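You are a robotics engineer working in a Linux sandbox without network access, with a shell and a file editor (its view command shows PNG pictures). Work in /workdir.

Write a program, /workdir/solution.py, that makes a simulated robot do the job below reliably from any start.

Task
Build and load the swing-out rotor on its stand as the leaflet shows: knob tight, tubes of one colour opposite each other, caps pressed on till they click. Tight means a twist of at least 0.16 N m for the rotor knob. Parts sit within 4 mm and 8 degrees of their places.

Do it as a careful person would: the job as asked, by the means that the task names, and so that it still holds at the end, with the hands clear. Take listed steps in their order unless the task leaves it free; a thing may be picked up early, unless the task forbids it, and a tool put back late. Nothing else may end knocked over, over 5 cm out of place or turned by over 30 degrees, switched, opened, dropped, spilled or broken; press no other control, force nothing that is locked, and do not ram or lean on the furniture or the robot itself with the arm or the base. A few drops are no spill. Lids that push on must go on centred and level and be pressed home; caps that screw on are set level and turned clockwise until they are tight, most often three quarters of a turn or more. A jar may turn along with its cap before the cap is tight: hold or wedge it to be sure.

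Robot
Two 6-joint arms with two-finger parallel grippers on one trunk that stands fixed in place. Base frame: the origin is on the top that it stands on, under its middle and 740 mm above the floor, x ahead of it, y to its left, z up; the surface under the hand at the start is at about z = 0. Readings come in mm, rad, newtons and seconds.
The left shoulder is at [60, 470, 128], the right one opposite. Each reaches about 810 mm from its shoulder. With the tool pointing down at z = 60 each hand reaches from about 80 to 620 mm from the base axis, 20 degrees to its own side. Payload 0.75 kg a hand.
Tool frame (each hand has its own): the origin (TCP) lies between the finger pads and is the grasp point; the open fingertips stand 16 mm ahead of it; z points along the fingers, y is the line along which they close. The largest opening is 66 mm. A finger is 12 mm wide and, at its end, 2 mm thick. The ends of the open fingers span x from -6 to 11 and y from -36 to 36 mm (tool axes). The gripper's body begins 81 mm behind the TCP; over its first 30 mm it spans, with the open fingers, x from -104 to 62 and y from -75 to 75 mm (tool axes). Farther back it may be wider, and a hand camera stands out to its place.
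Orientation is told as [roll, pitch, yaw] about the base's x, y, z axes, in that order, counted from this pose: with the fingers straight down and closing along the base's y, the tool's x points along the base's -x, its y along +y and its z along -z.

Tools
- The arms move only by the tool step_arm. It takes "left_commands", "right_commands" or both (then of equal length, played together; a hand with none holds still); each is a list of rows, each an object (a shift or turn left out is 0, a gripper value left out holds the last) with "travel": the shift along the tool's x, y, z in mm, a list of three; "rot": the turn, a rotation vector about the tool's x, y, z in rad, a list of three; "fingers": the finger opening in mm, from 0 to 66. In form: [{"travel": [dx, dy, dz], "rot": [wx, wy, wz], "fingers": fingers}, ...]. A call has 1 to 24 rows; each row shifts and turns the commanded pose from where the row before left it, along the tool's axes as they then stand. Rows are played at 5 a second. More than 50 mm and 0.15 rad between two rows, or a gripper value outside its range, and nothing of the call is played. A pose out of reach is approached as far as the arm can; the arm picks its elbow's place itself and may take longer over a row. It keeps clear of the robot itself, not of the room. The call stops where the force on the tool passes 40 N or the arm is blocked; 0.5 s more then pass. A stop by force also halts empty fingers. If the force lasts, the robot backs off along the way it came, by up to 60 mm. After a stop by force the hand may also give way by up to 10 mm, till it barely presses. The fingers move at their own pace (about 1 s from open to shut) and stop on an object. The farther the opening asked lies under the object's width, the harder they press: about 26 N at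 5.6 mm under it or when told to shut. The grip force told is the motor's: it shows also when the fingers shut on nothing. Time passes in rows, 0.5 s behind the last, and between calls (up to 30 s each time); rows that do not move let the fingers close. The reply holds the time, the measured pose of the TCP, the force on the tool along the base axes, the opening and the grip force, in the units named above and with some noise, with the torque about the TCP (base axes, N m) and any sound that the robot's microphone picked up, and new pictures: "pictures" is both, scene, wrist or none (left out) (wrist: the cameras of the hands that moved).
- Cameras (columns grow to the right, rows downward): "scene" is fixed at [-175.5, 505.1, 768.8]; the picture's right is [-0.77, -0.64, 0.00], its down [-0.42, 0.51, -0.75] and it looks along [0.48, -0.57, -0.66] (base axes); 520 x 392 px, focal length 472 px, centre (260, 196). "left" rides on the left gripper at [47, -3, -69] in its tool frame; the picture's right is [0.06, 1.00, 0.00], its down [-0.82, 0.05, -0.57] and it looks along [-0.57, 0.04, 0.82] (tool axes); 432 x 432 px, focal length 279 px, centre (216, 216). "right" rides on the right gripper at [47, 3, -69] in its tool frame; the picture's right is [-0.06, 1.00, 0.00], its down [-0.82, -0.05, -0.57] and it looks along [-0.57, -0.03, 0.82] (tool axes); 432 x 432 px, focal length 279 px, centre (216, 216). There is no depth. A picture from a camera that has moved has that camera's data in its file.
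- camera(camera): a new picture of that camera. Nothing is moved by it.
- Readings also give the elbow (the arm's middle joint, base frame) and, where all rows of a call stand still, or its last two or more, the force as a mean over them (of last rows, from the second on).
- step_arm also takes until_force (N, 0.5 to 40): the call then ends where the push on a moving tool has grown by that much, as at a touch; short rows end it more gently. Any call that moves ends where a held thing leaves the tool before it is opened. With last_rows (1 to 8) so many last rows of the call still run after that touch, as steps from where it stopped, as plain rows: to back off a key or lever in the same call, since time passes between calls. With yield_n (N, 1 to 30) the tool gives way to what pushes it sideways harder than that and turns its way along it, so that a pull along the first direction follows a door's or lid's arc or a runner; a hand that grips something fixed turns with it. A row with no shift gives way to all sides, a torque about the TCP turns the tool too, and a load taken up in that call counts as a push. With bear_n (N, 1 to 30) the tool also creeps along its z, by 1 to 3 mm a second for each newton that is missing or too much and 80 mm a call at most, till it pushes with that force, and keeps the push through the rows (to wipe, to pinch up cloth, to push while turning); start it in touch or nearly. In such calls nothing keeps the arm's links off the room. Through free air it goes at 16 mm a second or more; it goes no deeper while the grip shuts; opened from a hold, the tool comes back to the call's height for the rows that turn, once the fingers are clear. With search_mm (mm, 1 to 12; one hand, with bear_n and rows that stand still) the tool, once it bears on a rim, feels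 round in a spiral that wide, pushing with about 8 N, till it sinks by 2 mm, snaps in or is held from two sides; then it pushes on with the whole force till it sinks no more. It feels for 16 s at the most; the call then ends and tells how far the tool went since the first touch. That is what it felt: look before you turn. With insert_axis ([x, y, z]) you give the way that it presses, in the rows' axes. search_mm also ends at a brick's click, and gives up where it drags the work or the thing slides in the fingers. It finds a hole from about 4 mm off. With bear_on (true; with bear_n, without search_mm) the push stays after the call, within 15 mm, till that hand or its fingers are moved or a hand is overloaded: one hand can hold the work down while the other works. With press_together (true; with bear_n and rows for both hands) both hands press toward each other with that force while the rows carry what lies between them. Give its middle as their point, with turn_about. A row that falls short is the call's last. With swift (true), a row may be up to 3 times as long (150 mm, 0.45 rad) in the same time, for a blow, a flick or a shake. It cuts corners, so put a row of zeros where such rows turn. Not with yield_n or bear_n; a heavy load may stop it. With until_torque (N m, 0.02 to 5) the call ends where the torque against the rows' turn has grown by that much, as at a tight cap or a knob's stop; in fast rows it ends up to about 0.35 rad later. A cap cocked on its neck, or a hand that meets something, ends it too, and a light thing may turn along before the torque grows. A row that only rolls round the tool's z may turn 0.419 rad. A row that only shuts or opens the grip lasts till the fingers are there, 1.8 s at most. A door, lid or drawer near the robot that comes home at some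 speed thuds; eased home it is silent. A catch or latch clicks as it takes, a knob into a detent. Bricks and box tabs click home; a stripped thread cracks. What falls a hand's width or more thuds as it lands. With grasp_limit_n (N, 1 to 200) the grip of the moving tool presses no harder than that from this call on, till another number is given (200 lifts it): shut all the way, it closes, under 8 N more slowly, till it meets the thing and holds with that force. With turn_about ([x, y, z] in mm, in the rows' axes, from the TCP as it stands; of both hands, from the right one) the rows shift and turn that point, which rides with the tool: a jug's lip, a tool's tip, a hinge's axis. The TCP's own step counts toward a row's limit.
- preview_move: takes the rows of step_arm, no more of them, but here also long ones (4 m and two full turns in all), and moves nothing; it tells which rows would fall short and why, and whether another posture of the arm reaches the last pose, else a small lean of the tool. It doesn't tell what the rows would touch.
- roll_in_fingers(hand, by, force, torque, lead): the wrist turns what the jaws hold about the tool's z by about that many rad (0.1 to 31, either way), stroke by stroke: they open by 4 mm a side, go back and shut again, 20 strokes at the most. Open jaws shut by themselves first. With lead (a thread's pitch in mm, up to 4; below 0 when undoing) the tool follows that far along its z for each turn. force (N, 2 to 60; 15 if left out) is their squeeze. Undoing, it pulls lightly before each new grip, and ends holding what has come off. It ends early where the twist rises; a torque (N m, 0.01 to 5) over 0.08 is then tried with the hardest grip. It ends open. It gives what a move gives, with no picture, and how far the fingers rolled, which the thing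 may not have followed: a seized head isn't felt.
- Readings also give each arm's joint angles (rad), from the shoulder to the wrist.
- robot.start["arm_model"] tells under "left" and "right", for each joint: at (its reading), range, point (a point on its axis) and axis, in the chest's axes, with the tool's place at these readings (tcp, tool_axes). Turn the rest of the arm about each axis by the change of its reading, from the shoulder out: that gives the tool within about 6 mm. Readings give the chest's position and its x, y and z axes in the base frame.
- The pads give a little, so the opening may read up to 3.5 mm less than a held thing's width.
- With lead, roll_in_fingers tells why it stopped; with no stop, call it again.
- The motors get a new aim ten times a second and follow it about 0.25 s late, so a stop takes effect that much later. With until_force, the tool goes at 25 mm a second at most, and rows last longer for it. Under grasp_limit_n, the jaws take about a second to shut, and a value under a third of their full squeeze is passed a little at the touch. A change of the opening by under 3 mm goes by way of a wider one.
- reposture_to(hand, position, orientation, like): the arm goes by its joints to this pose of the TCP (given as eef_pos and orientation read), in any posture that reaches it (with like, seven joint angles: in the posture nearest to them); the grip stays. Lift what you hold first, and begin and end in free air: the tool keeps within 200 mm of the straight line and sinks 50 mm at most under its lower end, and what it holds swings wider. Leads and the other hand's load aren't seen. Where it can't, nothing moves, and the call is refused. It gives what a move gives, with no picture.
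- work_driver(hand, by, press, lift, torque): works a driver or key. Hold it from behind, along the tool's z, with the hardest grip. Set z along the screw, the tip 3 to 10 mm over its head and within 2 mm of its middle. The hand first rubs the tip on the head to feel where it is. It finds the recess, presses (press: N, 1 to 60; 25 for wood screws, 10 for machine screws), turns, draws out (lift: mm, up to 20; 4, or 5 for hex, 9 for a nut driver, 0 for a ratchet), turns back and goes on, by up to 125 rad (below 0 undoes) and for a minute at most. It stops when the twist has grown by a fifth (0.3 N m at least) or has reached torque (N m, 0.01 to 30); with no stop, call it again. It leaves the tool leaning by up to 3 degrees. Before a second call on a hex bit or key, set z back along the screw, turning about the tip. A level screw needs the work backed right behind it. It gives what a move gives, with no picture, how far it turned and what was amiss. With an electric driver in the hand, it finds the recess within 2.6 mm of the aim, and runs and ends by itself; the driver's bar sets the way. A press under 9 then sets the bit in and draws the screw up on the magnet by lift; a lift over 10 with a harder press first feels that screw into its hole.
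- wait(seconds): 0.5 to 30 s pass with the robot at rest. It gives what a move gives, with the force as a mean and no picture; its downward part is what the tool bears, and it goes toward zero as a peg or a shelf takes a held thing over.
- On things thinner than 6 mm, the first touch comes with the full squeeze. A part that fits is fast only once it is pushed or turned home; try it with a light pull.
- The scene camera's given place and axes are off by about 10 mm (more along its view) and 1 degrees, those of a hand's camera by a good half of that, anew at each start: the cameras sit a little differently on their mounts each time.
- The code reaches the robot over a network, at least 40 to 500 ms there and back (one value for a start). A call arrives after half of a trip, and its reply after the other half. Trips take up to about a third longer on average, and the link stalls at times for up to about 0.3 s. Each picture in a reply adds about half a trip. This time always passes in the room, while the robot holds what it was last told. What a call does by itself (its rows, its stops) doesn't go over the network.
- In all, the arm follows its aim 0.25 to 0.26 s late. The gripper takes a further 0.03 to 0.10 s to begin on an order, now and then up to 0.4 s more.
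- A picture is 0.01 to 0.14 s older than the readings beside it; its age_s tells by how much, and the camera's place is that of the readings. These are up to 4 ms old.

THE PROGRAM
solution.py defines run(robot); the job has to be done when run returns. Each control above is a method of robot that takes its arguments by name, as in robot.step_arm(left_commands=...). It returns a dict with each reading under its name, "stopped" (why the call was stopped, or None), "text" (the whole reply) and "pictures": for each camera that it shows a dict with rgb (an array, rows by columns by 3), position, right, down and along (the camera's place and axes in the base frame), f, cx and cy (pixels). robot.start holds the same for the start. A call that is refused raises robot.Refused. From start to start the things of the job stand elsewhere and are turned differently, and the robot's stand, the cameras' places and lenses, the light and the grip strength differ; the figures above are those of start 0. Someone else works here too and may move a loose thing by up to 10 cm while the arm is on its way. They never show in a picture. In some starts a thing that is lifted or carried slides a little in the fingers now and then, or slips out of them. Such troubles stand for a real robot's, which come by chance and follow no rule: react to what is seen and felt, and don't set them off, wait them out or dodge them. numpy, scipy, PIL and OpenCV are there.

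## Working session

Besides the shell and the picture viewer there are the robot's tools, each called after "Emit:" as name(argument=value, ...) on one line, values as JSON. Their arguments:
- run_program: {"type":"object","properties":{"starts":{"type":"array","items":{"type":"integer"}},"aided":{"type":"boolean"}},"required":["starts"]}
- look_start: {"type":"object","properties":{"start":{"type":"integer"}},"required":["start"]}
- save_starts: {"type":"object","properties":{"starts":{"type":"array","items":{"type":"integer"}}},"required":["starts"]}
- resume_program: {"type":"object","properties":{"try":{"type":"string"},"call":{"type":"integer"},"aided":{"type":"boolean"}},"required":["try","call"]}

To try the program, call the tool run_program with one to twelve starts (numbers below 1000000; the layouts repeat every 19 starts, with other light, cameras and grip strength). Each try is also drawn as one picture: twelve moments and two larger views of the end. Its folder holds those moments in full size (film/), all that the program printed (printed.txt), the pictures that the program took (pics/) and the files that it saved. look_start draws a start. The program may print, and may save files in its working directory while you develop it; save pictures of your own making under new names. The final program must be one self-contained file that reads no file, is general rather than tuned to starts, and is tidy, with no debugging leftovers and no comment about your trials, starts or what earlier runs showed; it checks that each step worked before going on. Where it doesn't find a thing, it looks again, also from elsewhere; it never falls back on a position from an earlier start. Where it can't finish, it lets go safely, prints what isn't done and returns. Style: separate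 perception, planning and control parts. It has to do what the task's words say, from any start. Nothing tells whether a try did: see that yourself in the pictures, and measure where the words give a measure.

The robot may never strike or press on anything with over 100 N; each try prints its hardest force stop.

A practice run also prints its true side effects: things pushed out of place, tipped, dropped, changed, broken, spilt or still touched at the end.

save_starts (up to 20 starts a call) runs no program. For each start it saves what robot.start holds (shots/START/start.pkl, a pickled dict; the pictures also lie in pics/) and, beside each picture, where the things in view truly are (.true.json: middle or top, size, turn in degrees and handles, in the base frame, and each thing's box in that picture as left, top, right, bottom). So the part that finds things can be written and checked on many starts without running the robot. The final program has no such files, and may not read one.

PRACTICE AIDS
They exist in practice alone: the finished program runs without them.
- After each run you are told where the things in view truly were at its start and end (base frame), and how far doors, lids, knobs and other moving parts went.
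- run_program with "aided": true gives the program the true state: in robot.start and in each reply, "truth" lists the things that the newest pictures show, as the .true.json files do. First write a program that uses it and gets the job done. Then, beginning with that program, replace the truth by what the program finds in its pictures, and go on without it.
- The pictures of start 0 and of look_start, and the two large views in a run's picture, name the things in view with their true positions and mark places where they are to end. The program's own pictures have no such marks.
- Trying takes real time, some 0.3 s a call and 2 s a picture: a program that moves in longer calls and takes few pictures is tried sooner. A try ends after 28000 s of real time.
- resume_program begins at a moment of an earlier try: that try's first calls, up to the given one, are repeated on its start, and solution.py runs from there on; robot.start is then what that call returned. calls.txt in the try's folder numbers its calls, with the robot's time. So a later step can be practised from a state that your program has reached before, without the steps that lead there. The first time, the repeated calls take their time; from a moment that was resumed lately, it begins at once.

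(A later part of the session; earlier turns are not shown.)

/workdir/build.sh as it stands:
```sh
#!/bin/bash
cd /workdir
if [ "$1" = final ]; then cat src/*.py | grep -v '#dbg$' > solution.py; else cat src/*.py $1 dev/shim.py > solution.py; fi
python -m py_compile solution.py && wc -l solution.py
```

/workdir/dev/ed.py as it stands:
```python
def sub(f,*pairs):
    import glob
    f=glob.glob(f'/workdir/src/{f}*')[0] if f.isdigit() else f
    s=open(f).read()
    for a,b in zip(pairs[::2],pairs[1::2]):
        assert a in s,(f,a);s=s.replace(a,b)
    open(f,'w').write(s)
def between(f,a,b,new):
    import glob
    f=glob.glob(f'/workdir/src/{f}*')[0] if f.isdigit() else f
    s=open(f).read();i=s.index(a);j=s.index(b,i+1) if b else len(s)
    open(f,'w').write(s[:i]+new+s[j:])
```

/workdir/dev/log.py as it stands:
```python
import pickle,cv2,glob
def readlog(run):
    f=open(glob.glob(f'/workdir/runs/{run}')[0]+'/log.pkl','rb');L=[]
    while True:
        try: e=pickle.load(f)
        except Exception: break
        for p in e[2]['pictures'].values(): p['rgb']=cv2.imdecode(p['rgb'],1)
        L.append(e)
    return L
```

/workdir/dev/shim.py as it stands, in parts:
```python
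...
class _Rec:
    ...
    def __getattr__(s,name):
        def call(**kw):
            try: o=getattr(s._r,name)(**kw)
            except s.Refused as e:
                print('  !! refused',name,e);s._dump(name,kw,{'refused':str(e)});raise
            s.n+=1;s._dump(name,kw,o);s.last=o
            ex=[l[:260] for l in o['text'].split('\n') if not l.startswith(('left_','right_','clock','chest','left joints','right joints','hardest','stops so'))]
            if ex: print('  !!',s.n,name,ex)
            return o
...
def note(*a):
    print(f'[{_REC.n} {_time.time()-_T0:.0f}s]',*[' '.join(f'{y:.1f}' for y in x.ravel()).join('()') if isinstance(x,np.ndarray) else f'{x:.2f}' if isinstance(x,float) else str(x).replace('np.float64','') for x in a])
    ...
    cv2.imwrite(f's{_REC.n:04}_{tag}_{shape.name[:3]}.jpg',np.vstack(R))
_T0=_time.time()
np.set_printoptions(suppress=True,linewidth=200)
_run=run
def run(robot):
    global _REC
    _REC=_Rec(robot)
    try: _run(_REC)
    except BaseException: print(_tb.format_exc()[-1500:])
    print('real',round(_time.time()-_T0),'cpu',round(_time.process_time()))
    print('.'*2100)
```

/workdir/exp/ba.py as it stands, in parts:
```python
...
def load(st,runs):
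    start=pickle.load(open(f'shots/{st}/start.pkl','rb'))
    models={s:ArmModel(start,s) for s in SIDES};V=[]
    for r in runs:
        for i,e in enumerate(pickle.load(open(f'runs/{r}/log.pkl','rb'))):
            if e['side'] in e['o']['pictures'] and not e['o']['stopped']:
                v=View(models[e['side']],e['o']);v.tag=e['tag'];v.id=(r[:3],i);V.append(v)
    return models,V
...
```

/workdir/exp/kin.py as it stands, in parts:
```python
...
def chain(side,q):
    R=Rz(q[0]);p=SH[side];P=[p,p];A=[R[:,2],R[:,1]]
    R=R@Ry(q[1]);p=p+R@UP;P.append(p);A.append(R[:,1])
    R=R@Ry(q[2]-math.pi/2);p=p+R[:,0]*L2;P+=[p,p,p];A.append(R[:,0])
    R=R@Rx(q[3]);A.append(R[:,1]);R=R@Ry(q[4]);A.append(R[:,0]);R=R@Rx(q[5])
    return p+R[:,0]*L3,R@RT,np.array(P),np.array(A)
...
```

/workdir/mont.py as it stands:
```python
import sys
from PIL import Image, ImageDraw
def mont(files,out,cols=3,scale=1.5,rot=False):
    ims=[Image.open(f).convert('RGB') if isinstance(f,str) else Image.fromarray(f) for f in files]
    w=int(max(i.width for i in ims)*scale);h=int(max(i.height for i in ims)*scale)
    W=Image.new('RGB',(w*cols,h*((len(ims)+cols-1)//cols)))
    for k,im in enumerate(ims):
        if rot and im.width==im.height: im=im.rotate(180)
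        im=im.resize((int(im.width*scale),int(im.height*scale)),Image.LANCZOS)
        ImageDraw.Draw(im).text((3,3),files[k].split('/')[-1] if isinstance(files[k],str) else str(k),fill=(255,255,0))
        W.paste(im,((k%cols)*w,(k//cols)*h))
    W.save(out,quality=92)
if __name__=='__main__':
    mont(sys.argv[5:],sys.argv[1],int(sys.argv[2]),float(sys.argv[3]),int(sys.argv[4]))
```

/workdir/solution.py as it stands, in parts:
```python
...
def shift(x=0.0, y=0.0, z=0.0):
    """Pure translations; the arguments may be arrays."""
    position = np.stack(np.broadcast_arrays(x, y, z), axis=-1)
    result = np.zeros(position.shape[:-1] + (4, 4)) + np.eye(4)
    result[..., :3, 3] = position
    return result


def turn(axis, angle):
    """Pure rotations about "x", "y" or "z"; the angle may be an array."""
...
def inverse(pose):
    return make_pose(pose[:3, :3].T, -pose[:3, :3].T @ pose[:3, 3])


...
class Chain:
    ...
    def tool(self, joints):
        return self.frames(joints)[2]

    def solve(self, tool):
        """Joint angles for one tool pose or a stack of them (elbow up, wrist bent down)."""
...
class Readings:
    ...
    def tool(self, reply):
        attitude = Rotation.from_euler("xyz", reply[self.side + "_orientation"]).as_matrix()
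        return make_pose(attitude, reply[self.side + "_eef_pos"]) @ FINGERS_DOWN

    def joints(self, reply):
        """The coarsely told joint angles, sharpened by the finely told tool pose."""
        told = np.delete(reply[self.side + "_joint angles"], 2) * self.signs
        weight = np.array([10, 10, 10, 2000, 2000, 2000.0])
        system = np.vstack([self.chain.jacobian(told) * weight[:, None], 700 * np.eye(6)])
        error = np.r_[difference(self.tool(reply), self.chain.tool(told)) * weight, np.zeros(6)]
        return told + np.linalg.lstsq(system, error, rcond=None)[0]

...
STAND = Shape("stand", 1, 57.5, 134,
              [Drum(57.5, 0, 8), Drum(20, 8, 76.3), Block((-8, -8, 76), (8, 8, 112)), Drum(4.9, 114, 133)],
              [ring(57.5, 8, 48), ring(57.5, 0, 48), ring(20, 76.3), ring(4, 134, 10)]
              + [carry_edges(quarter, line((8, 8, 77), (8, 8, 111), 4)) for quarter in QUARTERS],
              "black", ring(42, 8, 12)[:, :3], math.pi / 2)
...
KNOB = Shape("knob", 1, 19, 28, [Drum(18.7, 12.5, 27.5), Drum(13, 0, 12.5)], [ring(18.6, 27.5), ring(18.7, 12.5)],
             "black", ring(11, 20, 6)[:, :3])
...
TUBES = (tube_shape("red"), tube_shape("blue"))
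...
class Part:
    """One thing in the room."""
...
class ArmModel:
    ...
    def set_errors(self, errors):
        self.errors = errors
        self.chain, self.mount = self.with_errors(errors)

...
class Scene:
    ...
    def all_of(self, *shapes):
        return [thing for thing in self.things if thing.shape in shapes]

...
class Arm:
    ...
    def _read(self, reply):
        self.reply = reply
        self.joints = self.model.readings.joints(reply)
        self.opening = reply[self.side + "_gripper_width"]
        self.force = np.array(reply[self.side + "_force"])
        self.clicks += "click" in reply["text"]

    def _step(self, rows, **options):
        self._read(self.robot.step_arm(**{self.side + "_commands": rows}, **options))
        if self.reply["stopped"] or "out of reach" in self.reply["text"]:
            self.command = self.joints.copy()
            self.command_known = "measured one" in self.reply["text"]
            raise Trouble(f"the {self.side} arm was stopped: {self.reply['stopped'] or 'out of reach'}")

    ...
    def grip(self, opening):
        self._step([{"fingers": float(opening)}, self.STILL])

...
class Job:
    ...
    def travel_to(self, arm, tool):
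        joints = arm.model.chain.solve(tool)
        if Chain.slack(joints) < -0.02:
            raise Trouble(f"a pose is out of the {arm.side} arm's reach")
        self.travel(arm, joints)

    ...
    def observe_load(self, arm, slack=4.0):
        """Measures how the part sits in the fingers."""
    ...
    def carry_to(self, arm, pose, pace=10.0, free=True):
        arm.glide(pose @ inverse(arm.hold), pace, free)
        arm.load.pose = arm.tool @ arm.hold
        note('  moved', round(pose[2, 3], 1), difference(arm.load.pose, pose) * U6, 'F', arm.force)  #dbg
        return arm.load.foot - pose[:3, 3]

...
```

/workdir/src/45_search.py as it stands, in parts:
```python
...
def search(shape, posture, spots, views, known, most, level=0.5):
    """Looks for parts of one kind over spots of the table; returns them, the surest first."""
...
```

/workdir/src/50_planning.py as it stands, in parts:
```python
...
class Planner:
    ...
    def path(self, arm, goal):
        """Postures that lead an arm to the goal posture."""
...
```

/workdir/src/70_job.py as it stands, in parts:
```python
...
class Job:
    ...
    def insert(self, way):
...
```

```bash
cd /workdir; wc -l src/*; grep -v '^\.\.\.' runs/009_start15/printed.txt | cut -c1-400 | sed -n '/TAKE collar/,/Traceback/p' | grep -v moved; cat > dev/snaps.py <<'E'
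import sys,glob,re;sys.path.insert(0,'/workdir')
from mont import mont
import numpy as np
from PIL import Image
d=glob.glob(f'/workdir/runs/{sys.argv[1]}')[0];lo,hi=int(sys.argv[2]),int(sys.argv[3]);pat=sys.argv[4] if len(sys.argv)>4 else ''
F=[f for f in sorted(glob.glob(d+'/s[0-9]*.jpg')) if lo<=int(f.split('/')[-1][1:5])<=hi and re.search(pat,f.split('/')[-1])]
print(len(F));mont([np.array(Image.open(f)) for f in F[:24]],'/workdir/v/m.jpg',min(len(F),8),.85 if len(F)>6 else 1)
E
python dev/snaps.py 009_start15 130 200
```

```text
   17 src/00_head.py
  168 src/10_geometry.py
  193 src/20_shapes.py
   51 src/25_body.py
  142 src/30_views.py
  102 src/35_fitting.py
  163 src/40_calibration.py
  170 src/45_search.py
   59 src/48_scene.py
  226 src/50_planning.py
  142 src/60_control.py
  218 src/70_job.py
 1651 total
[138 193s] TAKE collar (165.5 -50.7 6.1) right tilt 0 cost 1.40 to (399.1 -137.8 114.8)
[138 193s] helper left [(0.4), (0.9), (0.9)]
[141 198s]  refit (0.2 -0.2 0.1 0.0 0.0 0.0) 0.92 59
[144 200s]  at grasp (-0.5 -1.4 1.4 -0.1 -0.0 0.1)
[145 200s]  closed 31.10 33.20 (-0.6 -2.0 0.3 -0.1 0.0 0.1)
[151 212s]   held (0.8 -1.5 -1.7 0.4 1.6 -0.2) 0.81 78 31.10
[154 215s]   held (0.1 -0.3 -0.2 0.1 -0.1 -0.0) 0.85 76 31.10
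[154 215s]    off 24 (0.7 0.6 -1.2 0.2 -0.3 0.1)
[157 218s]   held (-0.0 -0.1 0.1 0.1 -0.0 -0.0) 0.84 73 31.10
[157 218s]    off 12 (-0.1 0.4 -0.3 0.3 0.0 -0.0)
[160 221s]   held (0.1 -0.1 0.2 -0.1 -0.6 -0.0) 0.78 51 31.10
[160 221s]    off 0 (-0.2 -0.3 0.6 0.2 0.7 -0.0)
[165 225s]  MOUNTED (-0.6 -0.3 -0.2 -0.0 -0.8 0.0) 0.83
[165 225s] TAKE knob (288.8 -278.1 13.8) right tilt 0 cost 1.34 to (398.4 -138.1 126.5)
[165 225s] helper left [(1.3), (1.3), (1.4)]
[168 228s]  refit (-0.1 0.2 0.1 0.0 0.0 -0.0) 0.78 44
[171 229s]  at grasp (-0.5 1.5 -0.2 -0.0 0.1 -0.2)
[172 230s]  closed 36.00 33.50 (-0.9 1.1 -1.3 -0.1 0.2 -0.2)
[177 238s]   held (0.3 0.1 -0.4 0.0 -0.7 -0.0) 0.62 63 36.00
[180 241s]   held (0.0 0.1 -0.1 -0.2 -0.1 -0.0) 0.67 62 36.00
[180 241s]    off 12 (-0.7 0.9 -1.1 -0.5 -0.1 0.3)
[183 243s]   held (-0.4 -0.1 0.3 0.2 -1.5 0.0) 0.73 62 36.40
[183 243s]    off 3 (1.1 0.6 2.8 -0.9 -0.8 0.0)
  !! 184 roll_in_fingers ['fingers rolled: 0.576', 'strokes: 4']
[184 264s] rolled (2.8 -0.2 2.5 -0.3 2.2 -57.4) (0.8 0.4 1.3 0.0 1.5 3.1) [0.02, 0.05, 0.09]
Traceback (most recent call last):
13
```

View /workdir/v/m.jpg

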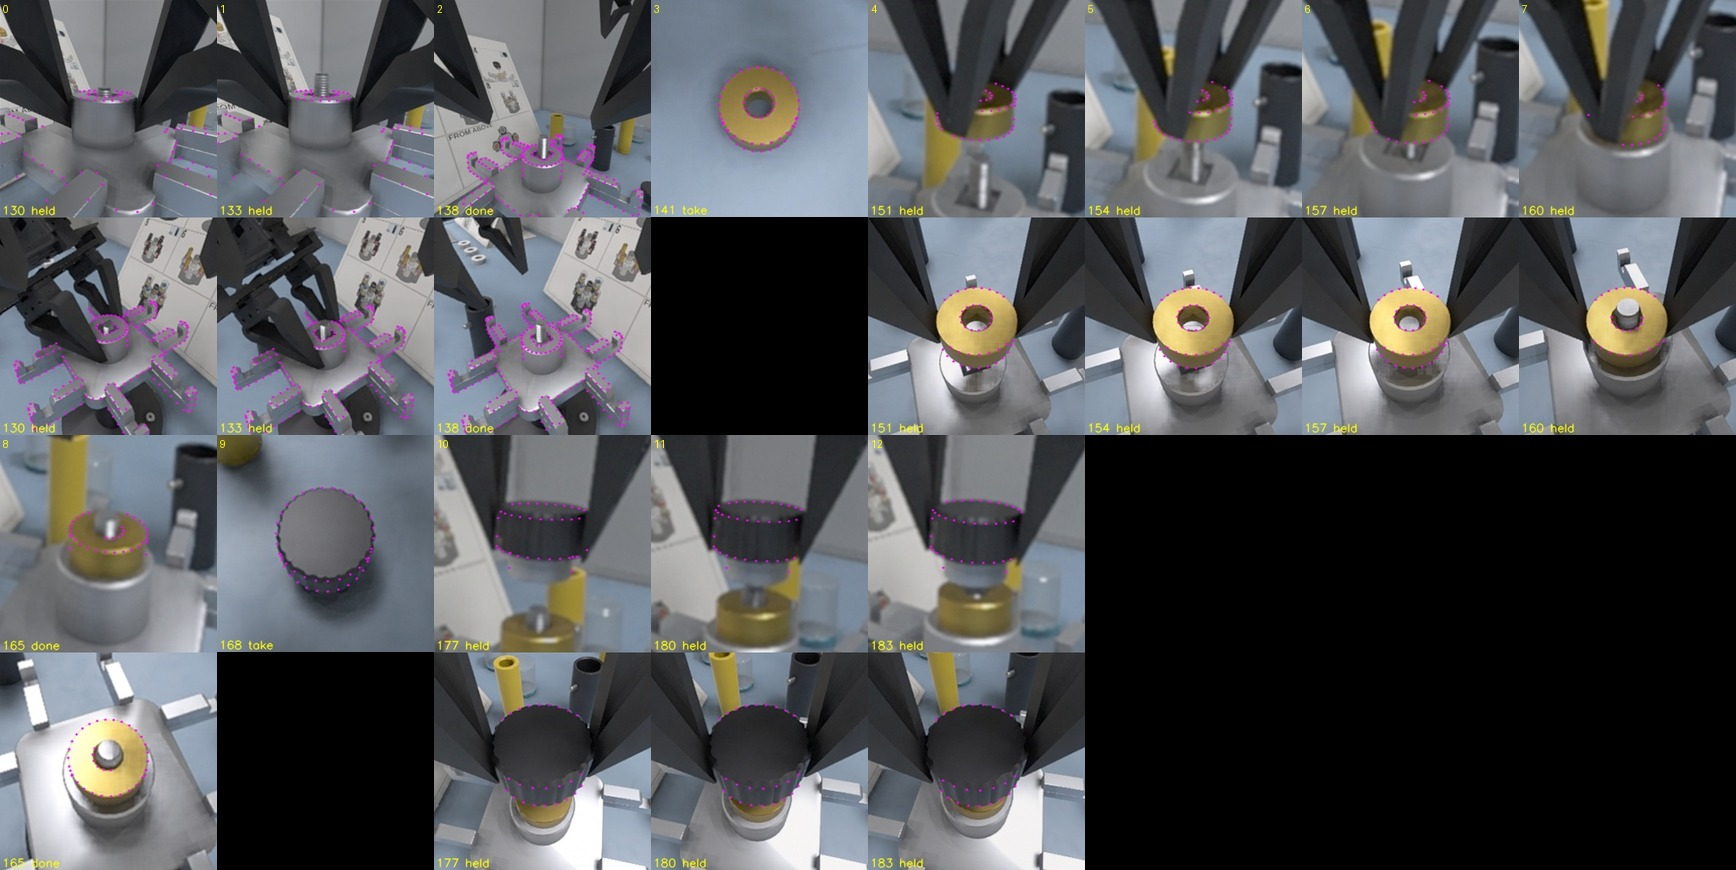

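```bash
cd /workdir
python - <<'E'
exec(open('/workdir/dev/ed.py').read())
sub('/workdir/dev/shim.py','''        def call(**kw):
''','''        def call(**kw):
            _checkpoint(s.n)
''','''_T0=_time.time()
''','''_JOB=None;_CK=open('state.pkl','wb');_floor=[None]
_init=Job.__init__
def _init2(s,r):
    global _JOB
    _init(s,r);_JOB=s
Job.__init__=_init2
def _checkpoint(n):
    j=_JOB
    if j is None or j.scene.stand is None: return
    ix=lambda p:j.things.index(p) if p in j.things else None
    S=dict(n=n,things=[(p.shape.name,p.pose,ix(p.seat),{k:v for k,v in vars(p).items() if k not in('shape','pose','seat')}) for p in j.things],
      arms=[dict(errors=a.model.errors,told=a.model.told_mount,colour=a.model.table_colour,terms=a.lags.terms,doubt=a.lags.doubt,load=ix(a.load),v={k:getattr(a,k) for k in('way','hold','command','command_known')}) for a in j.arms])
    if _floor[0] is not j.scene.floor: _floor[0]=j.scene.floor;S['floor']=j.scene.floor.astype(np.int16);S['ymax']=j.scene.spots[:,1].max()
    _pk.dump(S,_CK);_CK.flush()
def _restore(robot,S):
    robot.start.setdefault('arm_model',S['start']['arm_model'])
    st=robot.start;robot.start=S['start'];j=Job(robot);robot.start=st
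    SH={s.name:s for s in list(globals().values())+list(TUBES) if isinstance(s,Shape)}
    j.things[:]=[Part(SH[t[0]],t[1]) for t in S['things']]
    for p,t in zip(j.things,S['things']): p.seat=None if t[2] is None else j.things[t[2]];vars(p).update(t[3])
    j.scene.stand=j.scene.all_of(STAND)[0];j.scene.floor=S['floor']*1.;j.scene.spots=j.scene.spots[j.scene.spots[:,1]<=S['ymax']]
    for a,d in zip(j.arms,S['arms']):
        a.model.set_errors(d['errors']);a.model.table_colour=d['colour'];a.lags.terms=d['terms'];a.lags.doubt=d['doubt'];a.load=None if d['load'] is None else j.things[d['load']];vars(a).update(d['v']);a._read(st)
    return j
_T0=_time.time()
''',"print(_tb.format_exc()[-1500:])","print('CRASH',' < '.join(f'{f.name}:{f.lineno}' for f in _tb.extract_tb(e.__traceback__)[::-1]),repr(e))","except BaseException:","except BaseException as e:","print('.'*2100)","print(' '*2600)")
E
cat > dev/resume.py <<'E'
import sys,glob,pickle,zlib,base64,os
d=glob.glob(f'/workdir/runs/{sys.argv[1]}')[0];n=int(sys.argv[2]);f=open(d+'/state.pkl','rb');S={}
while S.get('n')!=n: S.update(pickle.load(f))
st=pickle.load(open(d+'/log.pkl','rb'))[2]
if 'left' not in st['pictures'] or 'arm_model' not in st: st=pickle.load(open('/tmp/laststart.pkl','rb'))
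for p in st['pictures'].values(): p.pop('rgb',0)
pickle.dump(st,open('/tmp/laststart.pkl','wb'));S['start']=st
x=open(sys.argv[3]).read() if len(sys.argv)>3 else 'def experiment(j): j.work()\n'
open('/tmp/res.py','w').write(x+f'''
def run(robot):
    import base64
    experiment(_restore(robot,_pk.loads(_z.decompress(base64.b64decode({base64.b64encode(zlib.compress(pickle.dumps(S)))!r})))))
''')
os.system('/workdir/build.sh /tmp/res.py')
E
cat > exp/knob.py <<'E'
class Stop(Exception): pass
_ins=Job.insert
def ins(self,way):
    if way.part.shape is not KNOB: return _ins(self,way)
    arm,part,goal=way.arm,way.part,way.goal
    q=arm.model.chain.solve(goal@inverse(arm.hold));goal=goal@turn('z',q[5]+2.4)
    self.travel_to(arm, shift(z=22) @ goal @ inverse(arm.hold));self.observe_load(arm)
    for h in (12,3): self.carry_to(arm, shift(z=h) @ goal, 8, h>8)
    self.observe_load(arm,2)
    for stroke in range(4):
        for k in range(12):
            try: arm._step([{'rot':[0,0,.2]}]*2,until_torque=0.5)
            except Trouble as e: note(e);break
            arm.command[5]+=.4
            note('turn',arm.command[5],arm.joints[5],(arm.tool@arm.hold-goal)[:3,3],arm.reply['right_torque'],arm.force,arm.opening)
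        self.observe_load(arm,2);note('KNOB',part.foot-goal[:3,3])
        arm.grip(56)
        for k in range(2): d=(-2.4-arm.command[5])/(2-k);arm._step([{'rot':[0,0,d/7]}]*7);arm.command[5]+=d;note('back',arm.reply['right_torque'])
        arm.grip(0);arm.hold=inverse(arm.tool)@part.pose
    raise Stop()
Job.insert=ins
E
./build.sh exp/knob.py
```

```text
1741 solution.py
```

Emit:
run_program(starts=[17])

```text
start 17: the program ran to its end; ended at 427 s after 233 calls; force stops 0; side effects: rotor knob is still touched; picture: runs/010_start17/film.png
truly, at the start (base frame, mm): rotor middle [495.0, 240.0, 19.0], turned 0.0 degrees; brass collar middle [233.0, -27.0, 6.0], turned 132.0 degrees; rotor bucket middle [182.0, -137.0, 45.0], turned 119.0 degrees; tube adapter middle [266.0, -404.0, 50.0], turned 32.0 degrees; rotor bucket middle [329.0, 68.0, 45.0], turned -9.0 degrees; tube adapter middle [568.0, -424.0, 50.0], turned 91.0 degrees; blue sample tube middle [247.0, 130.0, 65.0], turned -91.0 degrees; rotor bucket middle [419.0, -251.0, 45.0], turned 52.0 degrees; tube adapter middle [219.0, -209.0, 50.0], turned -36.0 degrees; rotor bucket middle [492.0, -255.0, 45.0], turned 0.0 degrees; tube adapter middle [596.0, -363.0, 50.0], turned 97.0 degrees; blue sample tube middle [246.0, 88.0, 65.0], turned -91.0 degrees; rotor knob middle [300.0, -95.0, 14.0], turned -170.0 degrees; bucket cap middle [134.0, -270.0, 28.0], turned -39.0 degrees; bucket cap middle [400.0, -442.0, 28.0], turned 167.0 degrees; bucket cap middle [444.0, -368.0, 28.0], turned -92.0 degrees
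truly, at the end (base frame, mm): rotor middle [397.0, -90.0, 95.0], turned -91.0 degrees; brass collar middle [397.0, -89.0, 120.0], turned 112.0 degrees; rotor bucket middle [182.0, -137.0, 45.0], turned 119.0 degrees; tube adapter middle [266.0, -404.0, 50.0], turned 32.0 degrees; rotor bucket middle [329.0, 68.0, 45.0], turned -9.0 degrees; rotor bucket middle [419.0, -251.0, 45.0], turned 52.0 degrees; tube adapter middle [219.0, -209.0, 50.0], turned -36.0 degrees; rotor bucket middle [492.0, -255.0, 45.0], turned 0.0 degrees; tube adapter middle [596.0, -363.0, 50.0], turned 97.0 degrees; rotor knob middle [397.0, -90.0, 142.0], turned 39.0 degrees; bucket cap middle [134.0, -270.0, 28.0], turned -39.0 degrees; bucket cap middle [400.0, -442.0, 28.0], turned 167.0 degrees; bucket cap middle [444.0, -368.0, 28.0], turned -92.0 degrees; bucket cap middle [328.0, -320.0, 28.0], turned 143.0 degrees; rotor leaflet middle [621.0, -90.0, 133.0], turned -90.0 degrees; tube block middle [246.0, 149.0, 25.0], turned -91.0 degrees
```

```bash
cd /workdir; cat runs/010_start17/printed.txt | cut -c1-300 | tail -n 75
```

```text
[144 219s] helper left [(0.6), (0.9), (1.1)]
[148 224s]  refit (0.1 -0.3 0.1 0.0 -0.0 -0.0) 0.85 44
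[151 226s]  at grasp (0.1 -0.0 0.1 0.2 0.1 -0.7)
[152 226s]  closed 35.80 21.60 (-0.1 -0.1 -1.0 0.0 0.1 -0.7)
[157 235s]   held (-1.1 -0.3 0.4 -0.2 -1.3 0.1) 0.73 54 35.80
[158 236s]   moved 138.20 (-0.7 -0.1 -2.9 -0.4 0.7 -0.2) F (5.9 8.3 0.8)
[159 237s]   moved 129.20 (-1.1 -0.3 2.2 -0.0 0.2 0.5) F (6.3 8.2 2.7)
[161 239s]   held (-0.0 0.1 -0.3 -0.3 -0.9 -0.0) 0.70 50 35.80
[162 240s] turn -2.01 -2.01 (-0.9 -0.0 5.3) [-0.48, 0.23, 0.15] (6.3 7.7 3.1) 35.80
[163 241s] turn -1.61 -1.62 (-0.7 0.4 5.2) [-0.46, 0.28, 0.1] (6.3 7.0 2.4) 35.80
[164 242s] turn -1.21 -1.21 (-0.2 0.7 5.2) [-0.16, 0.06, 0.14] (4.4 5.2 -1.6) 35.80
[165 242s] turn -0.81 -0.81 (0.3 0.7 5.2) [-0.02, -0.15, 0.08] (4.8 5.3 -0.4) 35.80
[166 243s] turn -0.41 -0.41 (0.7 0.6 5.2) [-0.01, -0.32, 0.05] (-0.2 1.1 -4.6) 35.80
[167 244s] turn -0.01 -0.02 (1.0 0.3 5.2) [-0.3, -0.15, 0.13] (5.7 6.6 2.1) 35.80
[168 245s] turn 0.39 0.38 (1.2 0.0 5.3) [-0.23, -0.23, 0.1] (0.0 0.8 -4.7) 35.90
[169 246s] turn 0.79 0.78 (1.3 -0.5 5.3) [-0.33, -0.11, 0.04] (0.8 1.8 -5.6) 35.90
[170 247s] turn 1.19 1.18 (1.2 -1.0 5.1) [-0.43, 0.07, 0.09] (1.6 3.3 -5.5) 35.90
[171 248s] turn 1.59 1.59 (0.9 -1.2 5.0) [-0.42, 0.24, 0.07] (4.4 4.5 -1.6) 35.90
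[172 249s] turn 1.99 1.98 (0.5 -1.4 5.0) [-0.19, -0.07, 0.11] (0.8 1.1 -7.6) 35.90
[173 250s] turn 2.39 2.38 (0.0 -1.4 4.8) [-0.09, -0.06, 0.06] (0.9 2.3 -6.9) 35.90
[175 252s]   held (0.4 -0.1 0.0 0.2 -0.7 0.0) 0.72 60 35.90
[175 252s] KNOB (0.0 -1.0 4.8)
[177 254s] back [0.01, -0.05, -0.08]
[178 255s] back [0.02, -0.04, -0.06]
[180 256s] turn -2.00 -2.01 (-0.2 -0.9 4.8) [-0.54, 0.1, 0.1] (3.5 5.4 -0.1) 36.00
[181 257s] turn -1.60 -1.61 (-0.4 -0.7 4.8) [-0.44, 0.32, 0.11] (4.3 5.5 -0.1) 36.00
[182 258s] turn -1.20 -1.21 (-0.5 -0.4 4.8) [-0.28, 0.2, 0.12] (2.6 3.8 0.1) 36.00
[183 259s] turn -0.80 -0.81 (-0.7 -0.2 4.7) [-0.15, -0.01, 0.1] (3.8 3.6 -0.3) 36.00
[184 259s] turn -0.40 -0.41 (-0.5 0.1 4.6) [-0.03, -0.19, 0.13] (1.8 2.8 0.2) 36.00
[185 260s] turn -0.00 -0.01 (-0.3 0.5 4.7) [-0.24, -0.21, 0.09] (4.4 4.8 0.1) 35.60
[186 261s] turn 0.40 0.39 (-0.2 0.6 4.8) [-0.22, -0.26, 0.13] (3.7 5.1 -0.7) 35.60
[187 261s] turn 0.80 0.79 (0.1 0.6 4.8) [-0.31, -0.17, 0.1] (4.2 5.3 -0.5) 35.70
[188 262s] turn 1.20 1.19 (0.6 0.4 4.9) [-0.47, -0.05, 0.06] (5.5 6.0 0.9) 35.90
[189 263s] turn 1.60 1.59 (0.9 0.3 4.9) [-0.3, -0.03, 0.09] (1.4 1.4 0.1) 36.10
[190 264s] turn 2.00 1.99 (0.9 -0.0 4.7) [-0.25, 0.19, 0.1] (5.1 5.6 1.8) 36.10
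[191 265s] turn 2.40 2.39 (0.8 -0.4 4.5) [-0.14, 0.0, 0.11] (4.8 6.2 1.3) 36.10
[193 267s]   held (0.3 -0.4 0.4 -0.0 0.5 0.1) 0.57 63 36.10
[193 267s] KNOB (0.4 -0.1 4.2)
[195 269s] back [-0.01, 0.06, -0.04]
[196 270s] back [-0.08, -0.01, 0.01]
[198 271s] turn -2.00 -2.01 (0.5 -0.2 4.2) [-0.46, -0.01, 0.06] (1.6 2.3 0.0) 36.40
[199 272s] turn -1.60 -1.61 (0.5 -0.3 4.2) [-0.37, 0.13, 0.09] (2.0 2.9 0.5) 36.40
[200 273s] turn -1.20 -1.21 (0.3 -0.5 4.2) [-0.15, 0.05, 0.14] (1.7 2.4 0.2) 36.40
[201 273s] turn -0.80 -0.81 (0.3 -0.6 4.1) [0.02, -0.17, 0.11] (1.4 2.3 -1.1) 36.40
[202 274s] turn -0.40 -0.41 (0.2 -0.6 4.1) [-0.02, -0.32, 0.1] (0.9 1.6 -1.2) 36.20
[203 275s] turn -0.00 -0.01 (0.0 -0.5 4.0) [-0.11, -0.31, 0.1] (1.0 1.7 0.1) 36.10
[204 276s] turn 0.40 0.39 (-0.1 -0.4 4.0) [-0.41, -0.24, 0.15] (2.2 3.6 0.8) 36.10
[205 277s] turn 0.80 0.79 (-0.2 -0.2 4.0) [-0.41, -0.09, 0.12] (0.3 1.7 -1.0) 36.40
[206 277s] turn 1.20 1.19 (-0.3 -0.1 4.0) [-0.54, 0.04, 0.14] (2.8 3.5 0.1) 36.20
[207 278s] turn 1.60 1.59 (-0.3 0.3 4.2) [-0.47, 0.23, 0.08] (2.4 3.4 0.3) 36.20
[208 279s] turn 2.00 1.99 (-0.2 0.3 4.1) [-0.26, 0.2, 0.12] (3.9 3.3 -0.1) 36.20
[209 280s] turn 2.40 2.39 (0.1 0.5 4.1) [-0.07, -0.01, 0.08] (1.6 3.8 -0.2) 36.20
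[211 282s]   held (0.6 -0.0 0.2 0.2 -0.2 -0.1) 0.56 61 36.20
[211 282s] KNOB (0.1 1.1 3.8)
[213 284s] back [-0.01, -0.01, -0.06]
[214 285s] back [0.03, -0.06, -0.08]
[216 287s] turn -2.00 -2.01 (0.5 0.9 4.0) [-0.53, 0.07, 0.1] (0.5 1.0 -0.2) 36.70
[217 287s] turn -1.60 -1.61 (0.9 0.6 4.0) [-0.5, 0.27, 0.13] (4.5 3.6 -0.1) 37.00
[218 288s] turn -1.20 -1.21 (1.1 0.2 4.0) [-0.36, 0.22, 0.15] (2.8 5.1 -0.2) 37.00
[219 289s] turn -0.80 -0.80 (1.6 -0.2 4.0) [-0.11, -0.07, 0.12] (2.6 3.3 0.0) 37.00
[220 290s] turn -0.40 -0.41 (1.5 -0.7 4.0) [-0.08, -0.23, 0.08] (5.3 7.3 0.3) 36.50
[221 290s] turn -0.00 -0.01 (1.1 -1.0 3.9) [-0.2, -0.2, 0.09] (3.9 7.4 -0.8) 36.30
[222 291s] turn 0.40 0.40 (0.6 -1.2 4.0) [-0.31, -0.26, 0.09] (4.2 4.8 0.8) 36.30
[223 292s] turn 0.80 0.80 (0.1 -1.3 3.9) [-0.44, -0.13, 0.1] (4.8 5.0 0.4) 36.30
[224 293s] turn 1.20 1.19 (-0.4 -1.2 3.7) [-0.58, 0.02, 0.07] (6.5 7.8 0.9) 36.30
[225 293s] turn 1.60 1.59 (-0.8 -0.9 3.7) [-0.38, 0.16, 0.11] (1.2 -0.2 -0.6) 36.30
[226 294s] turn 2.00 1.99 (-1.0 -0.5 3.6) [-0.08, -0.08, 0.1] (1.1 0.0 0.3) 36.80
[227 295s] turn 2.40 2.39 (-1.0 -0.0 3.6) [-0.15, -0.11, 0.06] (1.2 0.2 0.5) 36.80
[229 297s]   held (1.2 -0.0 0.7 0.5 0.8 -0.0) 0.64 68 36.80
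[229 297s] KNOB (-1.0 1.2 3.0)
[231 299s] back [-0.01, -0.05, -0.08]
[232 300s] back [-0.07, 0.05, -0.06]
CRASH ins:1671 < mount:1628 < do:1637 < run:1651 < run:1738 Stop()
real 300 cpu 70
                                                                                                                                                                                                                                                                                                            
```

```bash
cd /workdir && wc -l src/*.py dev/*.py && cat build.sh
```

```text
   17 src/00_head.py
  168 src/10_geometry.py
  193 src/20_shapes.py
   51 src/25_body.py
  142 src/30_views.py
  102 src/35_fitting.py
  163 src/40_calibration.py
  170 src/45_search.py
   59 src/48_scene.py
  226 src/50_planning.py
  142 src/60_control.py
  218 src/70_job.py
   12 dev/ed.py
   43 dev/lib.py
    9 dev/log.py
   14 dev/resume.py
   69 dev/shim.py
    7 dev/snaps.py
 1805 total
#!/bin/bash
cd /workdir
if [ "$1" = final ]; then cat src/*.py | grep -v '#dbg$' > solution.py; else cat src/*.py $1 dev/shim.py > solution.py; fi
python -m py_compile solution.py && wc -l solution.py
```

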